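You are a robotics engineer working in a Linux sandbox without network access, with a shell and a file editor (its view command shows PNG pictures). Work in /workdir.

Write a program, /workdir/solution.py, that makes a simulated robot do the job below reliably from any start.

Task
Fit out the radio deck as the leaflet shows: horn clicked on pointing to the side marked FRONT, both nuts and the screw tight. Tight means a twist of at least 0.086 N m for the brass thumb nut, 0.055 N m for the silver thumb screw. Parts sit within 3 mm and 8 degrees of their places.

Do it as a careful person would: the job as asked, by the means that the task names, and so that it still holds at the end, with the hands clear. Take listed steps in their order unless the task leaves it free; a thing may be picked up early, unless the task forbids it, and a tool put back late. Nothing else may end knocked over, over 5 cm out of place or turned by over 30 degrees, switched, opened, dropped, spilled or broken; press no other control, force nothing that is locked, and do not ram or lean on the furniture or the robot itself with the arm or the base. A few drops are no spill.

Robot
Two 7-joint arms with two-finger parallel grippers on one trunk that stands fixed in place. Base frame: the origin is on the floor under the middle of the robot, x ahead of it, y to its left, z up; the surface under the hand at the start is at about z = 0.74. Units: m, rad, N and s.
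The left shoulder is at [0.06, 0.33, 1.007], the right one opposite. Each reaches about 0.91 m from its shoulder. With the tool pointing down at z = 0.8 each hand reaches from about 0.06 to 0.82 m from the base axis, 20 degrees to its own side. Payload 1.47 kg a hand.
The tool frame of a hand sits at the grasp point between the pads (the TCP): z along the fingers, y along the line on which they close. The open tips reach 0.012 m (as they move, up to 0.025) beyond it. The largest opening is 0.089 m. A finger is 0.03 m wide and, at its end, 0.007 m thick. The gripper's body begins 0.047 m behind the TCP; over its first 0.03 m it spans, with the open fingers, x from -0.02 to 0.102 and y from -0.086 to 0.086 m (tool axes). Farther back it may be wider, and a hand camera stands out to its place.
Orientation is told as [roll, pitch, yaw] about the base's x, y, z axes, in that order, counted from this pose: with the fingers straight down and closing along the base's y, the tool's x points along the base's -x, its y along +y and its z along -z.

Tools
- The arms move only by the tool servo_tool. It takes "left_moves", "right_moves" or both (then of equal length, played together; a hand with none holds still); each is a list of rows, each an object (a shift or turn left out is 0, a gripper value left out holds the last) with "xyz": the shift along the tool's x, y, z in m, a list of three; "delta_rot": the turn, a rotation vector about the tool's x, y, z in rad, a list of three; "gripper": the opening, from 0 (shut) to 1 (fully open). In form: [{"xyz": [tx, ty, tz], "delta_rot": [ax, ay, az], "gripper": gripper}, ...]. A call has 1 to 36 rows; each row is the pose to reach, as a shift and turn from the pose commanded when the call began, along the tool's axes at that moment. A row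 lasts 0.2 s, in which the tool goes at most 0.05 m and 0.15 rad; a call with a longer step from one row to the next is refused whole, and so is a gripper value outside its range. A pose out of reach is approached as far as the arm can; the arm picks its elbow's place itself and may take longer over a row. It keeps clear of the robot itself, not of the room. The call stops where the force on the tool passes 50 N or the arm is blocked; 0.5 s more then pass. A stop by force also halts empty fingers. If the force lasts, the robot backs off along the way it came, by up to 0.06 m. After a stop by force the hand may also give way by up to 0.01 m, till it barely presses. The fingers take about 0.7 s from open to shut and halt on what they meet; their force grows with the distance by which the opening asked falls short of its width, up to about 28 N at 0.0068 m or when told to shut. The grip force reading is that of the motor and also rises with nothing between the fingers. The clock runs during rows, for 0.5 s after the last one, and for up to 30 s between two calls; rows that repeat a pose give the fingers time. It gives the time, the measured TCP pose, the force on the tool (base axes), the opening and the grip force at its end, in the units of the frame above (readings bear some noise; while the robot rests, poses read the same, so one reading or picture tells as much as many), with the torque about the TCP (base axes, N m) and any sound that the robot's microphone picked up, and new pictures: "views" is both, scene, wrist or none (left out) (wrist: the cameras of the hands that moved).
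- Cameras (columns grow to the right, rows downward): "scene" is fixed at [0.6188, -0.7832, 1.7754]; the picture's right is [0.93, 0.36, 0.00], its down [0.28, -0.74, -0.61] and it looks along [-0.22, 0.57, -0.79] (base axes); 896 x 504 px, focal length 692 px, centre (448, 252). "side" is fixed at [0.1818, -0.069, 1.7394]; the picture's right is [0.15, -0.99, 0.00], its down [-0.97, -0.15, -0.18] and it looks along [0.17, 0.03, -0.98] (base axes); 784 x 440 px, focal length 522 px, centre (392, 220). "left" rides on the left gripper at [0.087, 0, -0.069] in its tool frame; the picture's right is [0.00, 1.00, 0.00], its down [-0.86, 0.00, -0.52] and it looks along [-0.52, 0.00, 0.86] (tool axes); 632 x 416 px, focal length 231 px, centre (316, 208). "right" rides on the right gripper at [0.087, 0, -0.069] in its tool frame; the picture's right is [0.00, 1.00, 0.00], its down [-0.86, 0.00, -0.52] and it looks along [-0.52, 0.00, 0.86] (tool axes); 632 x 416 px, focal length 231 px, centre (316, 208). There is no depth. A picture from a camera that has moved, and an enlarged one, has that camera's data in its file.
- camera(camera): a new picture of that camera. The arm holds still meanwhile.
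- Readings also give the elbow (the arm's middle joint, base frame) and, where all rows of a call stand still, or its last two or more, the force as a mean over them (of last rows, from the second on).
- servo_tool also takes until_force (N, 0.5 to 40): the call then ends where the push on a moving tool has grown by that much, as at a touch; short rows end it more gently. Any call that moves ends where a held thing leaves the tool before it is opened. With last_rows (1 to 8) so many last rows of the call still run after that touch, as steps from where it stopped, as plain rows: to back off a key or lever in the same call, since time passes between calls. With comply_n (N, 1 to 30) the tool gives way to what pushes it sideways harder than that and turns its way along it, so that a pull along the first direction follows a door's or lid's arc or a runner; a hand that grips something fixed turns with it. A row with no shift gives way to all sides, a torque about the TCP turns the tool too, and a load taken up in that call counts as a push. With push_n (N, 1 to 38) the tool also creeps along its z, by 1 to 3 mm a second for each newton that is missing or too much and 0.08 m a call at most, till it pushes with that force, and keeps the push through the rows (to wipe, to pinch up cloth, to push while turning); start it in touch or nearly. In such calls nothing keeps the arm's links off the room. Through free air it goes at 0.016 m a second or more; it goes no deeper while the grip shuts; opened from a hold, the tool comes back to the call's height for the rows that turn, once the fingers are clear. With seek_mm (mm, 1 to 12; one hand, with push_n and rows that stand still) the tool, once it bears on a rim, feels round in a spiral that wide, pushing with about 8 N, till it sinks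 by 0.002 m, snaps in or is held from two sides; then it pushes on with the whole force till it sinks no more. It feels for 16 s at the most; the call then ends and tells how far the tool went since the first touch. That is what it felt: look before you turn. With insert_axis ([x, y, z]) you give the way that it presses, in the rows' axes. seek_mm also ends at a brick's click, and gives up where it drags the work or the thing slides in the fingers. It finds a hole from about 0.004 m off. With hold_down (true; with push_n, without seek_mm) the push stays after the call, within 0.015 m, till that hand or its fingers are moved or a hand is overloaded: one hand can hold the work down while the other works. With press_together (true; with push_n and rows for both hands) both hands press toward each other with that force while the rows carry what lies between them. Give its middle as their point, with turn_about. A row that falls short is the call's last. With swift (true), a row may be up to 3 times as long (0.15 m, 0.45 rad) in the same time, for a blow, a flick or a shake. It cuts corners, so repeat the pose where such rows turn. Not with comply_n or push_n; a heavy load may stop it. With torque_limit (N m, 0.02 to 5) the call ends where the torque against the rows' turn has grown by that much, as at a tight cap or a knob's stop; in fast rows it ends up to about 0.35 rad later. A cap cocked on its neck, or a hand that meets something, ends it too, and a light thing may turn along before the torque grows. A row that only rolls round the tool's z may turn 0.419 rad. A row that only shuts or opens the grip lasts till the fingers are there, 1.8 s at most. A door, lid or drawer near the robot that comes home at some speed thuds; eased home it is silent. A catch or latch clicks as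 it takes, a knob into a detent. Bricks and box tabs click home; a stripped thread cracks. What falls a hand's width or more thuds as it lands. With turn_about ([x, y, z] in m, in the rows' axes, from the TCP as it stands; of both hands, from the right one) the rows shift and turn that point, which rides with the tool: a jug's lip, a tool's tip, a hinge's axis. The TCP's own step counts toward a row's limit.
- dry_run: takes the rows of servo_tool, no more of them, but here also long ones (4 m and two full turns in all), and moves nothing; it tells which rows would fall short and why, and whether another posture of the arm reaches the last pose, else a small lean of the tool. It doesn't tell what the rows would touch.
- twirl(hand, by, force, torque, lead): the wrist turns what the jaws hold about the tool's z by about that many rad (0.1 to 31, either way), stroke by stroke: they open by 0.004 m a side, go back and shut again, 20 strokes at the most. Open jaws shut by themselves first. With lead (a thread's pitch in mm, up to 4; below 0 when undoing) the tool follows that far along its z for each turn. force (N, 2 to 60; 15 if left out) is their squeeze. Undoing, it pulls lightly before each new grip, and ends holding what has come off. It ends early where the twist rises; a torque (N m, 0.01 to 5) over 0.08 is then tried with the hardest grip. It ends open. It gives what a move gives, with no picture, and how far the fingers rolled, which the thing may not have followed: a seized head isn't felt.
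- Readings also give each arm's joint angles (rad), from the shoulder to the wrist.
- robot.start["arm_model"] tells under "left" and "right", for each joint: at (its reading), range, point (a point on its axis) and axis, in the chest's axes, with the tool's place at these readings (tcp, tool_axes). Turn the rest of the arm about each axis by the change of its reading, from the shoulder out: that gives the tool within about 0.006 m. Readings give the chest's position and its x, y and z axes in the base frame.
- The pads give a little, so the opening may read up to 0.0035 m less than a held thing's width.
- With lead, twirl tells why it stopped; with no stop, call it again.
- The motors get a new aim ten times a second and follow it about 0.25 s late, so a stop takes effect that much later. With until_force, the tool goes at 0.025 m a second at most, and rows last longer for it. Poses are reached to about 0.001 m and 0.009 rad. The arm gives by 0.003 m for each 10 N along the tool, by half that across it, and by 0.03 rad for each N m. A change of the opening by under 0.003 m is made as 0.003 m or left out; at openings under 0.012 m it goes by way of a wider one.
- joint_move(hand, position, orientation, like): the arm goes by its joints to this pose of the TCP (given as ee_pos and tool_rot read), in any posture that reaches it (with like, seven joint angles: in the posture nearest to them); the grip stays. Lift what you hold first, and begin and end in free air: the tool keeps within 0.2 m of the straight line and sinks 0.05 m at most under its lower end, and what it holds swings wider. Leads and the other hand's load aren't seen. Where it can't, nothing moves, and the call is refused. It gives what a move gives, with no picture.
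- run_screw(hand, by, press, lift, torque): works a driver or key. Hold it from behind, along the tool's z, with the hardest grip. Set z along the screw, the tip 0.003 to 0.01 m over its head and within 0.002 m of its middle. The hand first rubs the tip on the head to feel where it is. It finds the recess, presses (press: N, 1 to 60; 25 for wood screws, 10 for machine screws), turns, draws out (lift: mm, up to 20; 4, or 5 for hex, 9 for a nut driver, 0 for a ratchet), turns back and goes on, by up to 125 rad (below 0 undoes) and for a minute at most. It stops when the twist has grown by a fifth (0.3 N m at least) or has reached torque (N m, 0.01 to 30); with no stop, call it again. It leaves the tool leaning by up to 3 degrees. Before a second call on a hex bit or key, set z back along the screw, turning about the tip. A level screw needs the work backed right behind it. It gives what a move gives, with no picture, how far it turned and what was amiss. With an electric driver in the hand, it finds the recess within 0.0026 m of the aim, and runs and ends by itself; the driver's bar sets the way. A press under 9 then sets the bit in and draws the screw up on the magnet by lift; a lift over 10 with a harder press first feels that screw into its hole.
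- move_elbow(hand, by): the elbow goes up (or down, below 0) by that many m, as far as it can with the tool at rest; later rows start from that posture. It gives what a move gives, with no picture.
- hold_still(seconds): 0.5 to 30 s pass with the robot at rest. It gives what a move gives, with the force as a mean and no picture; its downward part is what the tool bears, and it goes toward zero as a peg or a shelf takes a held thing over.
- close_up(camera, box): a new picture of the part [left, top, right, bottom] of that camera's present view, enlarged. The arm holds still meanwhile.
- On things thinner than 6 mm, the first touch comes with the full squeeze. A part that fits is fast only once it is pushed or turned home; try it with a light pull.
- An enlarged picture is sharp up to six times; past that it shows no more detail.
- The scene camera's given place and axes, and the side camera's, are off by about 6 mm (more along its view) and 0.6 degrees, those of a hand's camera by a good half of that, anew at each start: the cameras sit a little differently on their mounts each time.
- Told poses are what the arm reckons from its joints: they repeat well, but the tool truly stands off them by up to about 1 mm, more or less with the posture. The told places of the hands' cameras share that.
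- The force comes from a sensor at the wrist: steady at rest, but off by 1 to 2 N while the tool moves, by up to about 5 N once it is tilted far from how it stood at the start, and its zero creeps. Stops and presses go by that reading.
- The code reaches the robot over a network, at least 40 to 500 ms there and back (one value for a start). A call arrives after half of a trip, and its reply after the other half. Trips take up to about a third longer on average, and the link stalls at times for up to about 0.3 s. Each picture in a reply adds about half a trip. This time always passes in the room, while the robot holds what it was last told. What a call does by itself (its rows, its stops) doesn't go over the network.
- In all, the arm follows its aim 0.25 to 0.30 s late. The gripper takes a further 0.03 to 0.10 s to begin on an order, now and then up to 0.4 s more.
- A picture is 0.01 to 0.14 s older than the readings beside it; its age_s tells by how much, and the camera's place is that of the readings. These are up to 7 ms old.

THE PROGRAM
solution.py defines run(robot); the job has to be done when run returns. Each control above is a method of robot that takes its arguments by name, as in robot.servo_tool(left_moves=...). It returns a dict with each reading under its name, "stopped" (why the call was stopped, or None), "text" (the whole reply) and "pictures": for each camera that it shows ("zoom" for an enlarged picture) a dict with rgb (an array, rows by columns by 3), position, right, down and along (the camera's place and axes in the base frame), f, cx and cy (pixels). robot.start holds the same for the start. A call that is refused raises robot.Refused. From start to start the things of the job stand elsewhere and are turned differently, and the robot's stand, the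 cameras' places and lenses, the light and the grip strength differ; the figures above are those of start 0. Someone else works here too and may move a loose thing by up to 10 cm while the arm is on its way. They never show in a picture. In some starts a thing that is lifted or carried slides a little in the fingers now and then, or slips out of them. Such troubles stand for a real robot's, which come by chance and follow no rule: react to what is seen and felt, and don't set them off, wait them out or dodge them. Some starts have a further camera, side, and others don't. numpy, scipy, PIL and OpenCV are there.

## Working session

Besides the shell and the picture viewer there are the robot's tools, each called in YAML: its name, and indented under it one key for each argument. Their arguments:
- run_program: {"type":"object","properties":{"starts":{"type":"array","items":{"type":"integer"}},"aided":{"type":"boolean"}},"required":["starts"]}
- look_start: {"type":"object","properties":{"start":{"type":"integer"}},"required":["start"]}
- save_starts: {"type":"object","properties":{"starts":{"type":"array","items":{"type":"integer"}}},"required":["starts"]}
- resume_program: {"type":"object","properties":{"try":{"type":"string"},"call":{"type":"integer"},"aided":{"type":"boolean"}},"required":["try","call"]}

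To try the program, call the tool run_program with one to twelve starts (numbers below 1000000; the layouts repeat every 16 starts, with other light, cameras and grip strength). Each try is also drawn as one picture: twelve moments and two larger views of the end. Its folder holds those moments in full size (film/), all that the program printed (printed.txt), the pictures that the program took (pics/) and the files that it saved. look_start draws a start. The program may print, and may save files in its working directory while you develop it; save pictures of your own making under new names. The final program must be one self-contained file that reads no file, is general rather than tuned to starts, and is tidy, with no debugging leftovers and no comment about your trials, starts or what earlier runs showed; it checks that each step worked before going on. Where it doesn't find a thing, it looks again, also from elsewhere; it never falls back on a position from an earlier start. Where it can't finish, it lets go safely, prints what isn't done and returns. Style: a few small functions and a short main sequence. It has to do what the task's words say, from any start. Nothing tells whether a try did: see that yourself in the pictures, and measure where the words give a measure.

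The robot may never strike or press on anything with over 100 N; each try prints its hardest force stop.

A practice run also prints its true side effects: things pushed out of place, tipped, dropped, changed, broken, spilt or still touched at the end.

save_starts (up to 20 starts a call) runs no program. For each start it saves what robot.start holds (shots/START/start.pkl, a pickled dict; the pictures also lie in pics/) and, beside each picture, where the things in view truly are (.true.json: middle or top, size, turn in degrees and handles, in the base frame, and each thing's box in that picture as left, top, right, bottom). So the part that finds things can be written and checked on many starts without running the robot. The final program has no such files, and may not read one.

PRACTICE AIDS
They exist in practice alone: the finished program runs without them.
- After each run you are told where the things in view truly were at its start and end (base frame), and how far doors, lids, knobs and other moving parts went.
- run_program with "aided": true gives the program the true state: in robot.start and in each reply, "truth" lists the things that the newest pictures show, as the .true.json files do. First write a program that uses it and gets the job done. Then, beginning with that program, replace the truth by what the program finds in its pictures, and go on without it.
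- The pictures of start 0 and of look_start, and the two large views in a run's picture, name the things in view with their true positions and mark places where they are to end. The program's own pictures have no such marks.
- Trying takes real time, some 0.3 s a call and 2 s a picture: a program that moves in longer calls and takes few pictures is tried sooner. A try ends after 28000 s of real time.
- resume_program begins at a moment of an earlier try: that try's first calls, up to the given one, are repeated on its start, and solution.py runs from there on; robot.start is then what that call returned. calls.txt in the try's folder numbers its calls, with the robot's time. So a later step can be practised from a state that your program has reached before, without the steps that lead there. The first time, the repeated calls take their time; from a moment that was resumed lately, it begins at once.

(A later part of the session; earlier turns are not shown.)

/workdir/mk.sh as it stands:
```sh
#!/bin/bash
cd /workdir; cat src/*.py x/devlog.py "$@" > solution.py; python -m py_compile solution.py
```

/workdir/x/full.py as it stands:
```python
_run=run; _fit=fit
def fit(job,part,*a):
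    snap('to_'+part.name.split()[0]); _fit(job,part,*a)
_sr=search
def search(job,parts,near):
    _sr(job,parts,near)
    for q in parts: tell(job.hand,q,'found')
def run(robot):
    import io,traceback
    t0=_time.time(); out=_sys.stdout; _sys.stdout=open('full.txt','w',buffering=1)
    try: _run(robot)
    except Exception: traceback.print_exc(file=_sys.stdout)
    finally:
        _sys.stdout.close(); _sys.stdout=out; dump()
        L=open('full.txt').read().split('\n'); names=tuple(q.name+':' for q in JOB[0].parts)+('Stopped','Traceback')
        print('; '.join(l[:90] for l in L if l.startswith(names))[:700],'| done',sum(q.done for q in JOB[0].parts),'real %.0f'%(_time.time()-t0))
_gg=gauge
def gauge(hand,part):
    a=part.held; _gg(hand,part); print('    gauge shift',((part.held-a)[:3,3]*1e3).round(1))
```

```bash
cd /workdir && sed -n 70,241p src/f_plan.py; cat src/g_move.py src/h_see.py
```

```text
        return norm(apply(T, self.middle) - apply(other, self.middle)), norm(turn_of(inv(self.like(T, other)) @ other))

    @property
    def place(self):
        return apply(self.pose, self.middle)


def make_parts():
    across, nut = np.pi / 2, nut_shape()
    servo = Part("servo", servo_shape(), [UP, Y, -Y], [(across, 19.7, (0, 0, 30)), (0, 54.7, (0, 0, 24))],
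                 -48, (45.5, 19.2, 16, 16))
    clamp = Part("clamp", clamp_shape(), [UP], [(across, 30, (x, 0, 4.2)) for x in (0, -28, 28)],
                 -48, (57.2, 47.2, 44.2, 44.2), (0, np.pi))
    nuts = [Part(name, nut, [UP, Y], [(0, 14.2, (0, 0, 6.3))], x, (57.2, 54.9, 53.9, 49.6), YAWS)
            for name, x in (("first nut", -13), ("second nut", -83))]
    horn = Part("horn", horn_shape(), [UP, -UP, unit(Y + 8 * X), unit(Y - 8 * X)],
                [(0, 14.1, (0, 0, 6.2)), *((across + side / 8, 35.9, (0, -10.9, 3.8)) for side in (-1, 1))],
                -58, (60.8, 59.2, 58, 56.3))
    screw = Part("screw", screw_shape(), [UP, Y, -UP], [(0, 12.6, (0, 0, 15)), (None, 18.9, (0, 0, 9.6))],
                 -58, (64, 61.2, 60.1, 57), YAWS)
    pack = Part("pack", pack_shape(), [UP, -UP, Y, -Y, X, -X], [(across, 46.7, (0, 0, 20)), (None, 24.5, (0, 0, 12.2))],
                42.6, (30.5, 20.5, 17.7, 17.7), aside=6)
    return [servo, clamp, *nuts, horn, screw, pack]


def lattice(x0, x1, y0, y1, z0, z1, spacing=9.0):
    """Points on the faces of a box (mm)."""
    ticks = [np.linspace(a, b, int((b - a) / spacing) + 2) for a, b in ((x0, x1), (y0, y1), (z0, z1))]
    points = grid(*ticks)
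    return points[((points == points.min(0)) | (points == points.max(0))).any(1)] * MM


def finger_points(opening):
    """The outlines of the fingers' plates and spines, in the tool's frame."""
    plate = np.vstack([rounded(15.6, 0, 38), np.c_[np.arange(-10.5, 11, 3), np.zeros(8)],
                       [(x, y) for x in (-15.6, 15.6) for y in range(6, 36, 4)]])
    spine = np.array([(x, y) for x in (-8.2, -2.7, 2.7, 8.2) for y in (6, 14, 25, 40)])
    points = np.vstack([np.c_[outline, np.full(len(outline), z)]
                        for outline, z in ((plate, 0.2), (plate, 3.8), (plate, 7.3), (spine, 11), (spine, 14))]) * MM
    return np.vstack([apply(T, points) for T in finger_poses(opening)])


def body_points(opening):
    """The gripper's links, its body and camera, and the wrist, in the tool's frame."""
    links = opening / MM / 2 + 42
    camera = apply(pose((0.087, 0, -0.069), (0, -0.547, 0)), lattice(-13, 13, -14, 14, -26, 1))
    return np.vstack([lattice(-19, 19, -links + 20, links - 20, -30, -22), lattice(-20, 20, -links, links, -80, -47, 13),
                      lattice(-58, 38, -45, 45, -140, -90, 16), lattice(-48, 48, -48, 48, -290, -150, 24), camera])


class Relief:
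    """The heights of what stands on the table, on a grid of 1 mm, for a hand to keep clear of."""
    HALF = np.array([480, 380])

    def __init__(self, parts):
        x, y = np.indices(2 * self.HALF + 1) * MM - self.HALF[:, None, None] * MM
        leaflet, neighbours = np.clip((y - 0.122) * 1.45, 0, 0.28), 0.07 * (x < -0.355)
        self.exact = TABLE + np.maximum(leaflet, neighbours)
        for shape, T in [(BOARD, np.eye(4)), (DECK, np.eye(4))] + [(p.shape, p.pose) for p in parts if p.pose is not None]:
            self.draw(shape, T)
        self.near, self.wide = (ndimage.maximum_filter(self.exact, size) for size in (3, 17))
        self.low = ndimage.minimum_filter(self.exact, 5)

    def cells(self, points):
        cells = np.clip(np.rint(points[..., :2] / MM).astype(int) + self.HALF, 0, 2 * self.HALF)
        return cells[..., 0], cells[..., 1]

    def draw(self, shape, T):
        i, j = self.cells(apply(T, shape.points))
        i, j = np.mgrid[i.min():i.max() + 1, j.min():j.max() + 1].reshape(2, -1)
        ground = np.c_[(np.c_[i, j] - self.HALF) * MM, np.full(len(i), TABLE)]
        depth = shape.depth(apply(inv(T), ground + UP), apply(inv(T), ground))
        self.exact[i, j] = np.maximum(self.exact[i, j], TABLE + depth)

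    def gap(self, heights, poses, points):
        """For each pose, how far the lowest of the points that ride with it is above the heights."""
        placed = points @ np.swapaxes(poses[..., :3, :3], -1, -2) + poses[..., None, :3, 3]
        return (placed[..., 2] - heights[self.cells(placed)]).min(-1)


def grasp_costs(hands, relief, part, T, room, seated=False, cramped=np.inf):
    """For each hand and grasp, the cost of holding the part that way at pose T; infinite where it can't be done."""
    tools = T @ part.grasps
    lean, skew = angle(tools[:, :3, 2], -UP), abs(tools[:, 2, 1])
    costs = np.array([hand.strain(tools) + hand.strain(raised(tools, 0.04)) for hand in hands]) / 2
    costs += part.looseness + 1.5 * lean + 2 * skew + [[0.1 * hand.parked] for hand in hands]
    for miss in part.misses:
        costs += 1.5 * (abs(tools - miss)[:, :3] < (0.3, 0.3, 0.3, 0.02)).all((1, 2))
    costs[:, (lean > 1.1) | (skew > 0.75)] = np.inf
    if seated:
        costs[:, (tools[:, 2, 0] < -0.3) | ~part.seating] = np.inf
    if seated and "nut" in part.name:
        costs[:, (lean > 0.01) | (norm(part.grasps[:, :2, 3]) > 1 * MM)] = np.inf
    for width in np.unique(part.widths):
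        some = np.flatnonzero(np.isfinite(costs).any(0) & (part.widths == width))
        fingers = np.vstack([finger_points(width), finger_points(width + room)])
        tips = relief.gap(relief.near, tools[some], fingers)
        body = relief.gap(relief.wide, tools[some], body_points(width + room))
        tight = 200 * np.maximum(0, 1.3 * MM - tips) + 30 * np.maximum(0, 0.025 - body)
        tight += np.where(tips > 0.4 * MM, 0, cramped)
        costs[:, some] += np.where((tips > -1.2 * MM) & (body > 6 * MM), tight, np.inf)
    return costs


def free_spots(relief, radius, count=4):
    """Places on the board with room round them, well apart from one another."""
    clear = ndimage.distance_transform_edt(abs(relief.exact) < 0.5 * MM) * MM
    clear = np.minimum(clear, radius + 0.03) - 0.05 * norm(np.indices(clear.shape).T - relief.HALF).T * MM
    spots = []
    for _ in range(count):
        cell = np.array(np.unravel_index(clear.argmax(), clear.shape))
        spots.append((cell - relief.HALF) * MM)
        clear[max(0, cell[0] - 70):cell[0] + 70, max(0, cell[1] - 70):cell[1] + 70] = -1
    return spots


def stops_for(part, relief, rests):
    """Poses in which the part could be set down on the board."""
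    stops = [flat(*spot, 0, yaw) @ rest for spot in free_spots(relief, part.radius) for rest in rests for yaw in YAWS[::2]]
    return [T for T in stops if relief.gap(relief.wide, T, part.shape.points) > -0.5 * MM]


def plan(hands, relief, part):
    """The hand, the grasp and the pose to set the part down in: its seat, or a stop on the way to a better grasp.

    Also tells whether it is the seat. None where no hand has a clear way to take the part.
    """
    def costs_at(poses, room, **options):
        return np.array([grasp_costs(hands, relief, part, T, room, **options) for T in poses])
    twins, seats = part.twins(part.pose), part.twins(part.seat)
    here, ahead, stops = costs_at(twins, ROOM_TO_TAKE, cramped=6), costs_at(seats, ROOM_TO_LEAVE, seated=True), []
    if (here.min(0) + ahead).min() > 6:
        stops = stops_for(part, relief, part.rests[1:] if part.name == "screw" else part.rests)
        there, best = costs_at(stops, ROOM_TO_TAKE), ahead.min(0)
        leave = there
        if part.radius < 0.02:  # a light part may, as a last resort, be let go from just above the board
            leave = np.minimum(there, 20 + costs_at([raised(T, 0.018) for T in stops], ROOM_TO_TAKE))
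        for _ in range(2):
            via = leave + (there + best).min((1, 2))[:, None, None] + 1
            best = np.minimum(best, via.min(0))
        ahead = np.concatenate([ahead, via])
    total = here.min(0) + ahead
    if not np.isfinite(total.min()):
        return None
    goal, hand, grasp = np.unravel_index(total.argmin(), total.shape)
    part.pose = twins[here[:, hand, grasp].argmin()]
    return hands[hand], grasp, (seats + stops)[goal], goal < len(seats)


def rough_plan(hands, relief, part):
    """The hand, an upright pose round any piece of the part, the opening, and the shift that leads into the open."""
    points = apply(part.pose, part.shape.points)
    ground, options = points[:, 2].min(), []
    for yaw, share in product(YAWS, (0, 0.3, 0.6, 1)):
        frame = flat(*part.place[:2], ground + 2.5 * MM + tip_reach(0.018), yaw) @ DOWN
        x, y, _ = apply(inv(frame), points).T
        for aside in share * np.array([x.min() - 0.008, x.max() + 0.008]):
            y_between = y[abs(x - aside) < 0.017]
            opening = np.clip(np.ptp(y_between) + 6 * MM, 0.015, FULL_OPENING)
            T = frame @ pose((aside, (y_between.min() + y_between.max()) / 2, 0))
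            outline = np.vstack([finger_points(opening), finger_points(opening - 8 * MM), body_points(opening)])
            if opening < FULL_OPENING and relief.gap(relief.near, T, outline) > 0.4 * MM:
                options += [(hand.strain(T) + share + 10 * opening, hand, T, opening) for hand in hands]
    cost, hand, T, opening = min(options, key=lambda option: option[0], default=[np.inf] * 4)
    if np.isinf(cost):
        part.pose = None
        raise Trouble("no hand has a clear way to take it")
    clear = ndimage.distance_transform_edt(relief.exact < ground + 2 * MM).clip(0, 30)

    def room(way):
        return sum(clear[relief.cells(points + t * way)].min() for t in (0.2, 0.5, 1)) - 200 * abs(part.place[1] + way[1])
    return hand, T, opening, max(circle(0, 0, 0.025, 1 * MM, 24), key=room)


# ---------------------------------------------------------------- moving about

class Job:
    def __init__(self, robot):
        self.hands = [Hand(robot, side) for side in ("left", "right")]
        self.hand, self.parts, self.looks = self.hands[0], make_parts(), []

    def relief(self, without=None):
        return Relief([part for part in self.parts if part is not without])

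    def screen(self, picture, without=None):
        """Tells a picture which known things may stand in front of what is looked for."""
        known = [(DECK, np.eye(4))] * (without is not DECK)
        known += [(part.shape, part.pose) for part in self.parts if part.pose is not None and part is not without]
        picture.screens = picture.screens[:2] + [(shape, T, -0.2 * MM) for shape, T in known]
        return picture


def glide(hand, way, opening=None):
    """Through free air, by way of some poses."""
    way = [hand.tool, *way]
    if not hand.follow([T for a, b in zip(way, way[1:]) for T in between(a, b, 0.03)], opening):
        raise Trouble(f"the {hand.side} arm was stopped: {hand.reply['stopped']}")


def travel(hand, goal, relief=None, cargo=np.zeros((0, 3)), margin=0.03, opening=None):
    """Goes up, across and down to goal, with the hand and the cargo's points a margin above everything."""
    poses = np.array(hand.leg(goal))
    lifts = np.zeros(len(poses))
    if relief is not None:
        points = np.vstack([finger_points(opening or hand.width), finger_points(hand.width), cargo,
                            body_points(max(hand.width, opening or 0))])
        lifts = ndimage.maximum_filter1d(np.maximum(0, margin - relief.gap(relief.wide, poses, points)), 5)
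    way = [raised(T, lift) for T, lift in zip(poses, lifts)]
    glide(hand, way[:1] * 2)
    for first in range(0, len(way), 24):
        glide(hand, way[first:first + 24], opening)
        hand.raise_elbow()
    if not hand.is_at(way[-1]):
        glide(hand, way[-1:])
    if not hand.is_at(way[-1]):
        glide(hand, [raised(hand.tool, 0.08)])
        hand.jump(raised(way[-1], 0.09))
        glide(hand, way[-1:], opening)
    if not hand.is_at(way[-1]):
        raise Trouble(f"the {hand.side} arm does not reach")
    glide(hand, [goal])


def park(hand, relief=None):
    if not hand.parked:
        aside = hand.shoulder + hand.base[:3, :3] @ (0.27, 0.17 * hand.sign, 0.02)
        travel(hand, hand.rolled(aside, -UP, -0.5 * hand.sign), relief, margin=0.08)
        hand.parked = True


def bring_out(job, hand, relief=None):
    """Makes room for a hand to work."""
    park(job.hands[hand is job.hands[0]], relief)
    job.hand, hand.parked = hand, False


def overlook(hand, spot, height, ahead, lean=0.3):
    """The tool pose that has the camera straight above a spot, with the fingers on the side opposite to ahead."""
    out = unit(np.array([*ahead[:2], 0]))
    T = pose(turn=lean * np.cross(out, UP)) @ flat(0, 0, 0, np.arctan2(-out[1], -out[0])) @ DOWN
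    return pose(spot + height * UP - apply(T, hand.mount[:3, 3])) @ T


# ---------------------------------------------------------------- finding the deck

def board_in(picture, level):
    """The pose of the green board in a picture, up to a half turn; None unless it is all there."""
    red, green, blue = cv2.GaussianBlur(picture.smooth, (0, 0), 1).transpose(2, 0, 1)
    mask = ((green > 1.12 * red + 3) & (green > blue + 2)).astype(np.uint8)
    mask = cv2.morphologyEx(mask, cv2.MORPH_OPEN, np.ones((3, 3)))
    for outline in cv2.findContours(cv2.dilate(mask, np.ones((9, 9))), cv2.RETR_EXTERNAL, cv2.CHAIN_APPROX_NONE)[0]:
        within = cv2.drawContours(np.zeros_like(mask), [outline], 0, 1, -1) & mask
        points = picture.at_height(np.argwhere(within)[:, ::-1].astype(float), level)
        centre, size, turn = cv2.minAreaRect(points[:, :2].astype(np.float32))
        if abs(max(size) - 0.595) < 0.035 and abs(min(size) - 0.215) < 0.025:
            return flat(*centre, level, np.radians(turn + 90 * (size[0] < size[1])))
    return None


def find_deck(job):
    """Looks down from high above until the board is in view, and anchors both hands to the deck on it."""
    hand = job.hands[0]
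    bring_out(job, hand)
    for x, y in ((0.5, 0.02), (0.62, 0.1), (0.42, -0.08), (0.5, 0.25), (0.55, -0.15)):
        travel(hand, overlook(hand, np.array([x, y, 0.75]), 0.44, X, 0.45), opening=FULL_OPENING)
        fit_fingers(hand)
        board = board_in(hand.picture(), 0.74 - TABLE)
        if board is not None:
            picture = hand.picture(board[:3, 3], 0.12)
            deck, found = max((fit_pose(DECK, picture, board @ flat(0, 0, 0, yaw), (0.01, 0.01, 0.002, 0.002, 0.002, 0.03),
                                        (15, 6)) for yaw in (0, np.pi)), key=lambda fit: fit[1].mean())
            if found.mean() > 0.5:
                for each in job.hands:
                    each.anchor(flat(*deck[:3, 3], yaw_of(deck)))
                return
    raise Trouble("the deck is nowhere to be seen")


def fit_fingers(hand):
    """Finds how the camera truly sits from where it sees the fingers. Returns the picture."""
    picture = hand.picture(hand.tool[:3, 3], 0.04)
    picture.screens, fingers = [], finger_poses(hand.width)
    x, found = fit_edges([(FINGER, picture)] * 2,
                         lambda x: [inv(hand.mount @ hand.fix @ pose(x[:3], x[3:])) @ T for T in fingers],
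                         [0.004] * 3 + [0.006] * 3, (9, 4, 2))
    if found.mean() > 0.6:
        hand.fix = hand.fix @ pose(x[:3], x[3:])
    return picture


def calibrate(job, hand):
    """Sees the servo's well from four sides, and fits the camera's seat and the deck's pose together."""
    relief, well = job.relief(), np.array([-0.048, 0, 0.04])
    bring_out(job, hand, relief)
    out = (well - hand.shoulder) * (1, 1, 0)
    at = well + 0.07 * UP - unit(out) * max(0, norm(out) - 0.66)
    pictures, close = [], []
    for roll in (-2.2, -0.75, 0.75, 2.2):
        travel(hand, hand.rolled(at, -UP, roll * hand.sign), relief, opening=0.06)
        if abs(roll) < 1:
            close.append(fit_fingers(hand))
        pictures.append(hand.picture(well, 0.05))
    views = [(DECK, picture) for picture in pictures] + [(FINGER, picture) for picture in close for _ in range(2)]
    fingers = finger_poses(hand.width) * len(close)

    def seen_at(x):
        fix, deck, slack = hand.fix @ pose(x[:3], x[3:6]), pose(x[6:9], x[9:12]), pose(x[12:15], x[15:])
        return [inv(p.told @ fix) @ deck for p in pictures] + [inv(hand.mount @ fix) @ slack @ T for T in fingers]
    spread = [0.002] * 3 + [0.006] * 3 + [0.006, 0.006, 0.003, 0.002, 0.002, 0.02] + [0.0006] * 3 + [0.002] * 3
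    x, found = fit_edges(views, seen_at, spread, (8, 4, 2))
    if found.mean() < 0.6:
        raise Trouble(f"the {hand.side} camera does not make out the deck")
    hand.fix, slack = hand.fix @ pose(x[:3], x[3:6]), pose(x[12:15], x[15:])
    hand.mount, hand.tool = inv(slack) @ hand.mount, hand.tool @ slack
    hand.anchor(pose(x[6:9], x[9:12]))
```

```bash
cd /workdir && cat src/i_find.py src/j_carry.py
```

```text
# ---------------------------------------------------------------- finding the parts

LOOKOUTS = [(0, (-0.165, -0.04), 0.36, Y), (1, (0.165, -0.04), 0.36, Y), (0, (-0.04, -0.07), 0.3, Y + X),
            (1, (0.04, -0.07), 0.3, Y - X), (0, (-0.24, -0.1), 0.27, Y - X), (1, (0.25, -0.1), 0.27, Y + X)]
FAIR_SHARE, GOOD_SHARE, SURE_SHARE = 0.63, 0.8, 0.93


def tint(rgb, colour):
    """How much (0 to 1) pixels are of a colour."""
    r, g, b = np.moveaxis(np.log(rgb + 10.0), -1, 0)
    ruddy, golden = r - g, g - b
    margin = {"grey": 0.2 - np.maximum(abs(ruddy), 0.8 * abs(golden)), "red": ruddy - 0.7, "blue": -0.3 - golden,
              "yellow": 0.7 * np.minimum(golden - np.maximum(0.5, 0.33 + 1.3 * ruddy), 0.4 + 2 * ruddy)}[colour]
    return np.clip(0.5 + 6 * margin, 0, 1)


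def likeness(shape, picture, T):
    """How well (0 to 1) the worst of a shape's colours shows where it should. Glare counts as half."""
    shares, eye = [], apply(inv(T), picture.camera[:3, 3])
    for colour, marks in shape.marks.items():
        points = apply(T, marks[shape.depth(eye, marks) == 0])
        uv = picture.project(points[~picture.screened(points)])
        if picture.inside(uv).sum() > 2:
            rgb = sample(picture.smooth, uv[None, picture.inside(uv)])
            shares.append(np.maximum(tint(rgb, colour), 0.5 * (rgb[..., :2].min(-1) > 230)).mean())
    return min(shares, default=0)


def stands_out(image, *sizes):
    """What is left of an image when all patches larger than one of the sizes are taken away."""
    return np.min([cv2.morphologyEx(image.astype(np.float32), cv2.MORPH_TOPHAT, np.ones(size)) for size in sizes], 0)


def paint(part, rgb):
    """How much each cell (1 mm) of a plan of the table has of the look that sets this part apart."""
    light = rgb.max(-1) / np.median(rgb.max(-1))
    if part.name == "servo":
        return stands_out(tint(rgb, "grey") * (light < 0.65), (58, 58))
    if part.name == "screw":
        return stands_out(tint(rgb, "grey") * (light > 0.65), (1, 27), (27, 1))
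    if part.round:
        return stands_out(np.log((rgb[..., 1] + 6) / (rgb[..., 2] + 6)), (1, 21), (21, 1)) * tint(rgb, "yellow")
    return tint(rgb, next(iter(part.shape.marks)))


def sightings(job, part, picture, count=4):
    """The places where a picture shows a patch of the part's look and size, the likeliest first."""
    points = np.moveaxis(np.mgrid[-0.35:0.35:MM, -0.19:0.135:MM], 0, -1)
    points = np.dstack([points, np.full(points.shape[:2], part.middle[2])])
    uv, heed = picture.project(points), np.ones(picture.rgb.shape[:2], np.float32)
    for shape, T, _ in job.screen(picture, part).screens:
        outline = cv2.convexHull(picture.project(apply(T, shape.points)).astype(np.int32))
        cv2.fillConvexPoly(heed, outline, 0.6 * (part.name != "servo" and shape is not part.shape))
    look = paint(part, sample(picture.smooth, uv)) * sample(cv2.erode(heed, np.ones((3, 3))), uv) * picture.inside(uv)
    score = cv2.GaussianBlur(look, (0, 0), 0.5 * part.radius / MM, borderType=cv2.BORDER_CONSTANT)
    peaks = (score == ndimage.maximum_filter(score, int(1.5 * part.radius / MM))) & (score > 0.06)
    return [np.average(points, (0, 1), look * (norm(points - peak) < 1.3 * part.radius) + 1e-9)
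            for peak in points[peaks][np.argsort(-score[peaks])[:count]]]


def settled(part, T, picture, relief):
    """A fitted pose put right by the knowledge that the part lies on something."""
    T = part.twins(T)[0]
    up = max((sign * rest[2, :3] for rest in part.rests for sign in (1, -1)), key=lambda up: up @ T[2, :3])
    if angle(up, T[2, :3]) < (0.14 if part.round else 0.05):
        T = turned(T, swing(T[:3, :3] @ up, UP), apply(T, part.middle))
    gap, ray = relief.gap(relief.low, T, part.shape.points), apply(T, part.middle) - picture.camera[:3, 3]
    return pose(-gap * ray / ray[2]) @ T if -15 * MM < gap < 4 * MM else T


def slid(part, picture, T, reach):
    """A pose shifted across the view, by up to reach, onto the picture's edges, and how well it lies there."""
    _, uv, normals = visible_edges(part.shape, picture, inv(picture.camera) @ T)
    if len(uv) < 30:
        return 0, T
    middle = apply(T, part.middle)
    shift, score = best_slide(picture, uv, normals, reach * picture.f / norm(middle - picture.camera[:3, 3]))
    T = pose(picture.at_height(picture.project(middle) + shift, middle[2]) - middle) @ T
    return score * (1 + likeness(part.shape, picture, T)), T


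def tipped(part, picture, T):
    """Tips, turns and lifts a guess step by step while it lies better on the picture's edges."""
    reach = 0.001 + 0.1 * part.radius
    score, T = slid(part, picture, T, reach)
    for _ in range(6):
        middle = apply(T, part.middle)
        ray = unit(middle - picture.camera[:3, 3])
        steps = [turned(T, sign * turn, middle) for sign in (1, -1) for turn in (0.13 * X, 0.13 * Y, 0.05 * UP)]
        steps += [pose(sign * 0.006 * ray) @ T for sign in (1, -1) if not part.round]
        better, step = max((slid(part, picture, step, reach) for step in steps), key=lambda pair: pair[0])
        if better < 1.01 * score:
            break
        score, T = better, step
    return T


def grounds(part, relief, place):
    """The planes that the part may lie on near a place: level ones, and gentle and steep ramps up whatever step is there."""
    ticks = np.linspace(-0.9, 0.9, 21) * part.radius
    offsets = grid(ticks, ticks, [0])
    around = relief.exact[relief.cells(place + offsets)]
    around = np.minimum(around, np.median(around) + 0.01)
    levels = [pose(z * UP) for z in np.unique(np.round(np.percentile(around, [0, 50, 100]), 3))]
    tip = unit(np.cross((around - around.mean()) @ offsets, UP))
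    ramps = [pose((around.min() + around.max()) / 2 * UP, slope * tip) for slope in (0.15, 0.3, 0.5, 0.7) if len(levels) > 1]
    return levels, ramps[:2], ramps[2:]


def guesses(part, picture, place, planes, rests, reach):
    """The part laid down near a place in every way, each slid onto the picture's edges; the best few."""
    tried, best = [], []
    for plane, rest in product(planes, rests):
        for yaw in [0] if part.round and abs(rest[2, 2]) > 0.7 else np.radians(np.arange(0, 360, 8)):
            T = plane @ flat(0, 0, 0, yaw) @ rest
            middle = apply(T, part.middle)
            tried.append(slid(part, picture, pose(picture.at_height(picture.project(place), middle[2]) - middle) @ T, reach))
    for _, T in sorted(tried, key=lambda pair: -pair[0]):
        if len(best) < 5 and all(part.offset(T, other)[1] > 0.3 or abs(T - other)[2, 3] > 5 * MM for other in best):
            best.append(T)
    return best


def trials(part, picture, relief, place, reach):
    """Batches of guesses, from the likely to the unlikely."""
    if part.pose is not None:
        yield [slid(part, picture, part.pose, reach)[1]]
    ray = np.linspace(picture.camera[:3, 3], place, 300)
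    place = [*ray[ray[:, 2] - part.middle[2] < relief.low[relief.cells(ray)]], place][0]
    levels, gentle, steep = grounds(part, relief, place)
    usual, other = np.split(part.rests, [3 if part.name == "screw" else 1])
    for planes, rests in ((levels, usual), (gentle, usual), (steep, usual), (levels, other), (gentle[1:] + steep[1:], other)):
        yield guesses(part, picture, place, planes, rests, reach)
    top = relief.wide[relief.cells(place)]
    if part.gaudy and top > 0.01:
        perches = [pose(top * UP, tip) for slope in (0.3, 0.6) for tip in circle(0, 0, slope, 0, 8)]
        yield guesses(part, picture, place, perches, usual, reach)


def judge(part, picture, relief, guess, slack):
    """Fits a guess. Gives what speaks for the outcome, the share of its edges that were found, and its pose."""
    T, found = fit_pose(part.shape, picture, guess, (0.005, 0.005, 0.004 * slack, 0.1 * slack, 0.1 * slack, 0.15), (3,))
    like, gap = likeness(part.shape, picture, T), relief.gap(relief.low, T, part.shape.points)
    expected = part.pose is not None and np.less(part.offset(T, part.pose), (0.005, 0.3)).all()
    odd = int(T[2, 2] < (-0.7 if part.name == "screw" else 0.7)) + int(relief.exact[relief.cells(T[:3, 3])] > 0.01)
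    doubt = 0.06 * slack + 0.15 * odd + min(0.25, 30 * max(0, abs(gap) - 2 * MM))
    trust = 1 if expected or part.gaudy else 1 - doubt * min(1, 230 / len(found))
    if found.mean() * trust < FAIR_SHARE or len(found) < 40 or like < (0.05 if expected else 0.25):
        return 0, 0, None
    return (found.sum() - 0.7 * (~found).sum()) * (1 + like) * (1 - doubt + 0.2 * expected), found.mean(), T


def recognise(job, part, hand, place):
    """Takes a close-up of a place and sets the part's pose from it, or to None where the part is not there."""
    relief, reach = job.relief(without=part), 0.004 + 0.4 * part.radius
    picture = job.screen(hand.picture(place, part.radius + reach), part)
    picture.screens.append((HOLDER, np.eye(4), 0))
    best = 0, 0, None
    for batch in trials(part, picture, relief, place, reach):
        fits = [judge(part, picture, relief, T, 0.1) for T in batch]
        fits += [judge(part, picture, relief, tipped(part, picture, T), 1) for T in batch[:3]]
        best = max([best] + fits, key=lambda fit: fit[0])
        if best[1] > GOOD_SHARE and (best[1] > SURE_SHARE or abs(best[2][2, :3]).max() > 0.995):
            break
    if best[2] is not None and not part.round:
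        flips = [best[2] @ pose(part.middle, np.pi * axis) @ pose(-part.middle) for axis in (X, Y, UP)]
        best = max([best] + [judge(part, picture, relief, T, 1) for T in flips], key=lambda fit: fit[0])
    part.pose = None if best[2] is None else settled(part, best[2], picture, relief)


def search(job, parts, near):
    """Looks for the parts from one lookout after another until all are found, from fresh and near ones first."""
    def effort(k):
        return job.looks.count(k) + 8 * norm(near[:2] - LOOKOUTS[k][1]) + (k > 1)
    for k in sorted(range(len(LOOKOUTS)), key=effort):
        if any(part.pose is None for part in parts):
            side, spot, height, ahead = LOOKOUTS[k]
            hand, spot, relief = job.hands[side], np.array([*spot, 0]), job.relief()
            job.looks.append(k)
            bring_out(job, hand, relief)
            travel(hand, overlook(hand, spot, height, ahead), relief, margin=0.05, opening=FULL_OPENING)
            picture = hand.picture(spot, 0.52 * height)
            for part in sorted(parts, key=lambda part: -part.radius):
                for place in sightings(job, part, picture) if part.pose is None else []:
                    recognise(job, part, hand, place)
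                    if part.pose is not None:
                        break


# ---------------------------------------------------------------- taking, carrying and lining up

def backed(T, by):
    return T @ pose((0, 0, -by))


def above(part, tool):
    """The tool pose drawn back from a grasp until the finger tips are well clear of the part."""
    return backed(tool, tip_reach(0.02) - apply(inv(tool) @ part.pose, part.shape.points)[:, 2].min() + 0.016)


def viewpoint(hand, relief, part, tool, opening):
    """The pose over a grasp to look from; more upright where the camera would be too low to judge distance."""
    points = np.vstack([finger_points(opening), body_points(opening)])
    for share in (1, 0.7, 0.4) if tool[2, 0] < -0.3 else ():
        T = above(part, turned(tool, share * swing(tool[:3, 2], -UP), part.place))
        if hand.strain(T) < 2 and relief.gap(relief.near, T, points) > 6 * MM:
            return T
    return above(part, tool)


def descend(hand, goal):
    """Goes down to a pose, staying a little higher if it touches just short of it. Tells whether it got near enough."""
    if not hand.straight(goal, 0.004, until_force=6) and norm(hand.tool[:3, 3] - goal[:3, 3]) < 3 * MM:
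        hand.straight(raised(goal, max(0, hand.tool[2, 3] - goal[2, 3]) + 0.7 * MM))
    return abs((inv(hand.read_pose()) @ goal)[2, 3]) < 2 * MM


def draw_out(job, part):
    """Pinches a part that is hemmed in wherever the fingers get at it, and draws it toward the open."""
    hand, stand, opening, way = rough_plan(job.hands, job.relief(without=part), part)
    bring_out(job, hand, job.relief())
    travel(hand, above(part, stand), job.relief(), opening=opening)
    if descend(hand, stand):
        hand.grip(0)
        hand.straight(pose(way) @ hand.tool, 0.003, until_force=8)
        hand.grip(hand.width + ROOM_TO_TAKE)
    hand.straight(above(part, hand.tool), 0.008)
    part.pose = pose(way) @ part.pose
    recognise(job, part, hand, part.place)


def approach(job, part):
    """Brings a hand over the part, looking again until it lies where the plan has it."""
    for _ in range(7):
        if part.pose is None:
            search(job, [part], job.hand.tool[:3, 3])
        if part.pose is None:
            raise Trouble("it is nowhere to be seen")
        choice = plan(job.hands, job.relief(without=part), part)
        if choice is None:
            draw_out(job, part)
            continue
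        hand, grasp, goal, seated = choice
        planned, relief, opening = part.pose, job.relief(), part.widths[grasp] + ROOM_TO_TAKE
        bring_out(job, hand, relief)
        travel(hand, viewpoint(hand, relief, part, planned @ part.grasps[grasp], opening), relief, opening=opening)
        recognise(job, part, hand, part.place)
        if part.pose is not None and np.less(part.offset(part.pose, planned), (0.004, 0.1)).all():
            part.pose = part.like(part.pose, planned)
            return choice
    raise Trouble("no hand gets at it")


def take(hand, part, grasp):
    """Goes down round the part, shuts the fingers and lifts it."""
    tool = part.pose @ part.grasps[grasp]
    start = above(part, tool)
    glide(hand, [start] * 2)
    if descend(hand, tool):
        short = inv(hand.read_pose()) @ tool
        hand.grip(0)
        if -0.004 < hand.width - part.widths[grasp] < 0.003:
            part.grasp, hand.gripped = grasp, hand.width
            part.held = pose(short[:3, 3] * (1, 0, 1), turn_of(short) * Y) @ inv(part.grasps[grasp])
            return lift(hand, part, 0.025)
        hand.grip(part.widths[grasp] + ROOM_TO_TAKE)
    part.misses.append(tool)
    hand.straight(start)
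    raise Trouble("the fingers did not get round it")


def lift(hand, part, by):
    """Lifts the held part, or lets it go where it holds on to something."""
    if not hand.straight(raised(hand.tool, by), 0.005, until_force=8):
        let_go(hand, part)
        raise Trouble("it does not come loose")


def sight_line(hand, part):
    """From the camera to the held part, in the tool's frame. Along it, pictures tell little."""
    return unit(apply(part.held, part.middle) - hand.mount[:3, 3])


def refit(part, picture, guess, spread, slides, axes=np.eye(3)):
    """A part's pose near a guess, and the share of its edges found. A poor fit is begun again from other guesses."""
    def fit_from(start):
        T, found = fit_pose(part.shape, picture, start, spread, slides, axes)
        return T, found.mean(), found.sum()
    first = fit_from(guess)
    others = [turned(guess, by * axis, guess[:3, 3]) for axis in axes.T for by in (-0.3, -0.15, 0.15, 0.3)]
    others += [raised(guess, by * MM) for by in (-3, -6, -9)]
    fits = [fit_from(start) for start in others if first[1] < 0.85 and not part.round]
    return max([first] + [fit for fit in fits if fit[1] > first[1] + 0.08 and fit[2] > first[2]], key=lambda fit: fit[1])[:2]


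def see_held(hand, part, fresh=False):
    """Finds how the part sits in the fingers: freshly taken, or where it has slid to. Tells whether it was made out."""
    picture = hand.picture(apply(hand.tool @ part.held, part.middle), part.radius + 0.005)
    part.pose = guess = hand.tool @ part.held
    axes, spread = hand.tool[:3, :3], (0.002, 0.0004, 0.001, 0.01, 0.08, 0.02)
    if part.round and abs(sight_line(hand, part) @ part.held[:3, 2]) > 0.93:
        axes, spread = guess[:3, :3], (0.002, 0.002, 0.00001, 0.0005, 0.0005, 0.001)
    elif not fresh:
        aside, down = (0.003, 0.00001) if part.name == "screw" else (0.001, 0.004)  # the screw's depth is found by touch
        axes, spread = pose(turn=swing(axes[:, 2], -UP))[:3, :3] @ axes, (aside, 0.0004, down, 0.01, 0.08, 0.02)
    T, share = refit(part, picture, guess, spread, (5, 2), axes)
    now, before = (picture.project(apply(each, part.shape.points)) for each in (part.like(T, guess), guess))
    moved = norm(now - before).max() * norm(part.place - picture.camera[:3, 3]) / picture.f
    if share > 0.5 and (fresh or moved > 0.3 * MM):
        part.pose = part.like(T, guess)
        part.held = inv(hand.tool) @ part.pose
    return share > 0.5


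def check_held(hand, part, fresh=False):
    if not see_held(hand, part, fresh):
        raise Trouble("it is not in the fingers as it should be")


def see_deck(job, hand, point):
    """Anchors the hand afresh to the deck round a point."""
    picture = job.screen(hand.picture(point, 0.05), DECK)
    for slack, slides in ((1, (4, 2)), (4, (16, 6, 3))):
        spread = (0.002 * slack, 0.002 * slack, 0.0005, 0.001, 0.001, 0.01 * slack)
        deck, found = fit_pose(DECK, picture, np.eye(4), spread, slides)
        if found.mean() > 0.55:
            return hand.anchor(deck)


def carry(job, hand, part, goal, margin=0.012):
    travel(hand, goal @ inv(part.held), job.relief(without=part), apply(part.held, part.shape.points[::5]), margin)


def line_up(job, hand, part, goal, tries):
    """Brings the held part to a pose over the deck, by eye."""
    for _ in range(tries):
        check_held(hand, part)
        see_deck(job, hand, goal[:3, 3])
        now = hand.tool @ part.held
        by = inv(now) @ part.like(goal, now)
        off = norm(apply(by, part.shape.points) - part.shape.points).max()
        if off < 0.6 * MM:
            return
        gain = 1 if off > 2 * MM else 0.6
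        hand.straight(now @ pose(gain * by[:3, 3], gain * turn_of(by)) @ inv(part.held), 0.005)


def let_go(hand, part, room=ROOM_TO_LEAVE):
    part.pose, part.held, hand.gripped = hand.read_pose() @ part.held, None, 0
    hand.grip(hand.width + room)
    hand.straight(above(part, hand.tool), 0.008)


def set_down(job, hand, part, goal, margin=0.02):
    carry(job, hand, part, raised(goal, margin), margin)
    see_held(hand, part)
    hand.straight(raised(part.like(goal, part.pose), -0.004) @ inv(part.held), 0.002, until_force=3)
    let_go(hand, part, ROOM_TO_TAKE)


def fetch(job, part):
    """Gets the part into a grasp that suits its seat, setting it down on the way if need be."""
    for _ in range(5):
        hand, grasp, goal, seated = approach(job, part)
        take(hand, part, grasp)
        check_held(hand, part, fresh=True)
        if seated:
            return hand, goal
        set_down(job, hand, part, goal)
    raise Trouble("no grasp was found that suits its seat")


def gauge(hand, part):
    """Touches the horn beside its hole with the screw's tip, to learn how far the screw stands out of the fingers."""
    hand.straight(hand.tool @ pose(-np.copysign(3.8 * MM, hand.tool[1, 1]) * Y))
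    if hand.straight(raised(hand.tool, -0.016), 0.0015, until_force=2):
        raise Trouble("its tip does not meet the horn")
    tool, ray = hand.read_pose(), sight_line(hand, part)
    part.held = pose(ray * (part.entry - (tool @ part.held)[2, 3]) / (ray @ tool[2, :3])) @ part.held
    hand.straight(raised(hand.tool, 0.003))


def feel_round(hand):
    """Seeks the way in along a spiral, and goes back toward its middle if it ran to its end. Returns the report."""
    start = hand.tool
    report = hand.press(5, seek_mm=2)
    if "held from two sides" not in report:
        hand.straight(raised(start, hand.tool[2, 3] - start[2, 3]), 0.001, until_force=3)
    return report


def insert(job, hand, part, seat):
    """Lowers the held part into its seat. Where it catches, the hand gives way sideways, feels round, and looks again."""
    def place():
        return (hand.read_pose() @ part.held)[:3, 3]
    ready = raised(seat, part.entry + 1 * MM - seat[2, 3])
    over = pose(part.lead_in) @ ready
    carry(job, hand, part, over)
    for _ in range(3):
        line_up(job, hand, part, over, 1)
        if part.name == "screw":
            gauge(hand, part)
        line_up(job, hand, part, ready, 4)
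        hand.straight(raised(hand.tool, seat[2, 3] - place()[2] - 1.5 * MM), 0.002, until_force=3)
        report = hand.press(5, comply_n=1)
        if place()[2] > part.inside:
            report += feel_round(hand)
        part.fast = part.name == "horn" and "snap" in report
        centred = norm((place() - seat[:3, 3])[:2]) < 2.4 * MM
        check_held(hand, part)
        if part.fast or centred and place()[2] < part.inside + 1.4 * MM * ("held from two sides" in report):
            return
        lift(hand, part, over[2, 3] - place()[2])
    raise Trouble("it does not go in")


def measure(job, hand, part, level):
    """Looks for a part in its seat, at a level or as high as it was let go. Returns its pose, or None."""
    seat = part.like(part.seat, part.pose)
    see_deck(job, hand, seat[:3, 3])
    picture = job.screen(hand.picture(apply(seat, part.middle), part.radius + 0.009), part)
    tilt, yaws = (0.1, (0, -0.2, 0.2)) if level > part.home and not part.round else (0.02, (0,))
    guesses = [raised(seat, z - seat[2, 3]) @ flat(0, 0, 0, yaw) for z in {level, part.level} for yaw in yaws]
    T, share = max((refit(part, picture, guess, (0.001, 0.001, 0.003, tilt, tilt, 0.1), (4, 2)) for guess in guesses),
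                   key=lambda fit: fit[1])
    return T if share > (0.55 if likeness(part.shape, picture, T) > 0.15 else 0.8) else None


def step_round(job, hand, part):
    """Brings the hand upright over a part's seat, with the camera on another side."""
    yaw, top = yaw_of(hand.tool @ DOWN), max(apply(T, part.shape.points)[:, 2].max() for T in (part.seat, part.pose))
    views = [flat(*part.seat[:2, 3], top + 0.04, yaw + turn) @ DOWN for turn in (-1.0, 1.0)]
    travel(hand, min(views, key=hand.strain), job.relief(), margin=0.008)
```

```bash
cd /workdir && cat src/k_fit.py
```

```text
# ---------------------------------------------------------------- the steps of the leaflet

NUT_TWIST, SCREW_TWIST = 0.086, 0.055


def sits(part, T, level):
    """Whether a pose is one in the part's seat. What is yet to be fastened must be turned the more exactly."""
    aside, turn = norm((T - part.seat)[:2, 3]), turn_of(inv(part.like(part.seat, T)) @ T)
    limits = (0.2, 0.2, 0.07 if level > part.home else 0.135)
    return aside < 2.5 * MM and part.home - 6 * MM < T[2, 3] < part.level + 1.7 * MM and (abs(turn) < limits).all()


def check_seat(job, hand, part, level):
    """Makes sure by eye, from up to three sides, that a part sits in its seat and no higher than a level."""
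    for look in range(3):
        if look:
            step_round(job, hand, part)
        T = measure(job, hand, part, level)
        part.seated = T is not None and sits(part, T, level)
        if part.seated and T[2, 3] < level + 1.7 * MM:
            part.pose = flat(*T[:2, 3], level, yaw_of(T))
            return
    raise Trouble("it is not all the way down" if part.seated else "it does not sit in its seat")


def aim_at_spline(job, servo, horn):
    """The servo has play in its well; the horn goes where its spline has come to stand."""
    T = measure(job, job.hand, servo, servo.home)
    horn.seat[:2, 3] = apply(servo.pose if T is None else T, (-0.01, 0, 0.044))[:2]


def stand_over(job, tips, opening, yaws):
    """Brings the handier arm upright over a place. Returns it, and its pose with the finger tips there."""
    relief = job.relief()
    stands = [flat(*tips + tip_reach(opening) * UP, yaw) @ DOWN for yaw in yaws]
    hand, stand = min(((hand, T) for hand in job.hands for T in stands),
                      key=lambda pair: 0.5 * pair[0].parked + pair[0].strain(pair[1]) + 0.2 * abs(pair[0].roll(pair[1])))
    bring_out(job, hand, relief)
    travel(hand, raised(stand, 0.022), relief, margin=0.006, opening=max(opening, 0.018))
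    see_deck(job, hand, tips)
    return hand, stand


def point_to_front(job, horn):
    """The horn swivels on the spline as it is let go. Shutting the fingers on its arm sets it straight."""
    tips = horn.seat[:3, 3] + (0, -0.029, 0.0015)
    for _ in range(3):
        hand, stand = stand_over(job, tips, 0.045, (-np.pi / 2, np.pi / 2))
        if descend(hand, stand):
            hand.grip(0.018)
            hand.grip(0)
            hand.grip(0.03)
        glide(hand, [raised(stand, 0.022)])
        T = measure(job, hand, horn, horn.level)
        if T is None or not 0.035 < abs(yaw_of(T)) < 0.2:
            return
        tips[0] -= 0.015 * yaw_of(T)


def put_on(job, part):
    hand, seat = fetch(job, part)
    insert(job, hand, part, seat)
    let_go(hand, part)
    if part.name == "horn" and not part.fast:
        point_to_front(job, part)
    check_seat(job, job.hand, part, part.level)


def click_on(job, horn):
    """Presses on the horn's hub with the shut fingers, harder and harder until it snaps onto the spline."""
    hand, stand = stand_over(job, np.r_[horn.seat[:2, 3], 0.068], 0, YAWS)
    hand.grip(0)
    hand.straight(stand, 0.005)
    hand.straight(raised(stand, -0.008), 0.002, until_force=2)
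    horn.fast = horn.fast or any("snap" in hand.press(force, comply_n=1) for force in (12, 22, 28, 34))
    glide(hand, [raised(stand, 0.02)])
    hand.grip(0.025)
    check_seat(job, hand, horn, horn.home)
    if not horn.fast:
        horn.seated = False
        raise Trouble("it does not click on")


def wind_back(hand, stand, yaw, opening):
    """Opens the fingers, centres them afresh and turns them to a yaw."""
    now = yaw_of(inv(stand) @ hand.tool)
    hand.follow([hand.tool, stand @ flat(0, 0, 0, now)], opening)
    hand.twist(yaw - now, opening)


def turn_home(hand, stand, opening, sweep, twist):
    """Turns what stands between the fingers, stroke by stroke, until it has resisted three times running."""
    stops = 0
    for _ in range(int(70 / sweep)):
        wind_back(hand, stand, -sweep / 2, opening)
        stops = 0 if hand.twist(sweep, 0, torque_limit=1.25 * twist) else stops + 1
        if stops == 3 or hand.width < opening - 0.008:
            return


def tighten(job, part, tips, sweep, twist):
    """Turns a nut or the screw home with the finger tips at a height, and on until it bears well over twist."""
    opening = part.widths[0] + 0.005
    hand, stand = stand_over(job, np.r_[part.seat[:2, 3], tips], opening, YAWS if sweep > 1 else (0, np.pi))
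    if not descend(hand, stand):
        raise Trouble("the fingers do not get round it")
    stand = raised(stand, hand.tool[2, 3] - stand[2, 3])
    turn_home(hand, stand, opening, sweep, twist)
    wind_back(hand, stand, -0.3, opening)
    part.fast = "torque asked" in (hand.call("twirl", by=0.6, force=30, torque=twist + 0.035)["stopped"] or "")
    wind_back(hand, stand, 0, opening)
    glide(hand, [raised(stand, 0.022)])
    check_seat(job, hand, part, part.home)
    if not part.fast:
        raise Trouble("it does not come tight")


def put_aside(job, hand, part):
    """Sets a held part down on the board, to be taken afresh. It is carried high, for it may hang in any way."""
    lift(hand, part, 2 * part.radius)
    relief = job.relief(without=part)
    stops = stops_for(part, relief, part.rests)
    costs = [grasp_costs([hand], relief, part, T, ROOM_TO_TAKE)[0, part.grasp] + part.offset(T, part.pose)[1] for T in stops]
    as_held = pose((*free_spots(relief, part.radius)[0], 0)) @ part.resting(pose(turn=turn_of(part.pose)))
    set_down(job, hand, part, stops[np.argmin(costs)] if np.isfinite(costs).any() else as_held, 2 * part.radius)


def unload(job, hand, part):
    """Gives what is still in the fingers something to stand on: what it has slipped onto, a free spot, or what is below."""
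    def touch_down(by):
        return not hand.straight(raised(hand.tool, -by), 0.003, until_force=3)
    slipped, hand.gripped = not hand.gripped, 0
    hand.grip(0)
    hand.grip(0)  # the first order is cut short if the part is just leaving
    if hand.width > 2 * MM and not (slipped and touch_down(0.006)):
        with suppress(Trouble, hand.robot.Refused):
            put_aside(job, hand, part)
        if part.held is not None:
            touch_down(0.3)


def look_below(job, hand, part):
    """A part that left the fingers may have dropped into its seat, or lie right below."""
    if norm((part.pose - part.seat)[:2, 3]) < 0.012:
        with suppress(Trouble):
            return check_seat(job, hand, part, part.level)
    relief, place = job.relief(without=part), part.place
    place[2] = min(place[2], relief.wide[relief.cells(place)] + part.middle[2])
    recognise(job, part, hand, place)


def withdraw(job, part):
    """After a failed step: empties the fingers, draws the hand up, and looks where the part and the deck have got to."""
    hand = job.hand
    if part.held is not None:
        unload(job, hand, part)
    lost = part.held is not None
    hand.grip(max(hand.width + 0.004, 0.018))
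    if lost:
        part.pose, part.held = hand.tool @ part.held, None
    hand.straight(raised(hand.tool, 0.03))
    if lost:
        look_below(job, hand, part)
    stand_over(job, np.r_[part.seat[:2, 3], 0.1], 0.04, YAWS)


def fit(job, part, fasten=None, *settings):
    """Puts a part on and fastens it, with fresh tries after trouble."""
    for _ in range(10):
        try:
            if not (part.seated or part.fast):
                put_on(job, part)
            if fasten:
                fasten(job, part, *settings)
            part.done = True
            return
        except (Trouble, job.hand.robot.Refused) as trouble:
            print(f"{part.name}: {trouble}")
            with suppress(Trouble, job.hand.robot.Refused):
                withdraw(job, part)
    raise Trouble(f"the {part.name} could not be fitted")


def assemble(job):
    servo, clamp, first_nut, second_nut, horn, screw, pack = job.parts
    find_deck(job)
    for hand in job.hands:
        calibrate(job, hand)
    search(job, job.parts, job.hand.tool[:3, 3])
    fit(job, servo)
    fit(job, clamp)
    fit(job, first_nut, tighten, 0.0548, 2.6, NUT_TWIST)
    fit(job, second_nut, tighten, 0.0548, 0.72, NUT_TWIST)  # short strokes, for the servo's boss stands close by
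    aim_at_spline(job, servo, horn)
    fit(job, horn, click_on)
    screw.seat[:2, 3] = horn.pose[:2, 3]
    fit(job, screw, tighten, 0.0655, 2.6, SCREW_TWIST)
    fit(job, pack)


def run(robot):
    job = Job(robot)
    try:
        assemble(job)
    except (Trouble, robot.Refused) as trouble:
        print(f"Stopped: {trouble}. Not done: {', '.join(part.name for part in job.parts if not part.done)}.")
    with suppress(Trouble, robot.Refused):
        park(job.hand, job.relief())
```

```bash
cd /workdir && rm -rf /tmp/src_051 && cp -r src /tmp/src_051 && ./mk.sh x/full.py x/stress.py && sed -i 's/for _ in range(10):/for _ in range(4):/' solution.py && python -m py_compile solution.py
```

```text
(no output)
```

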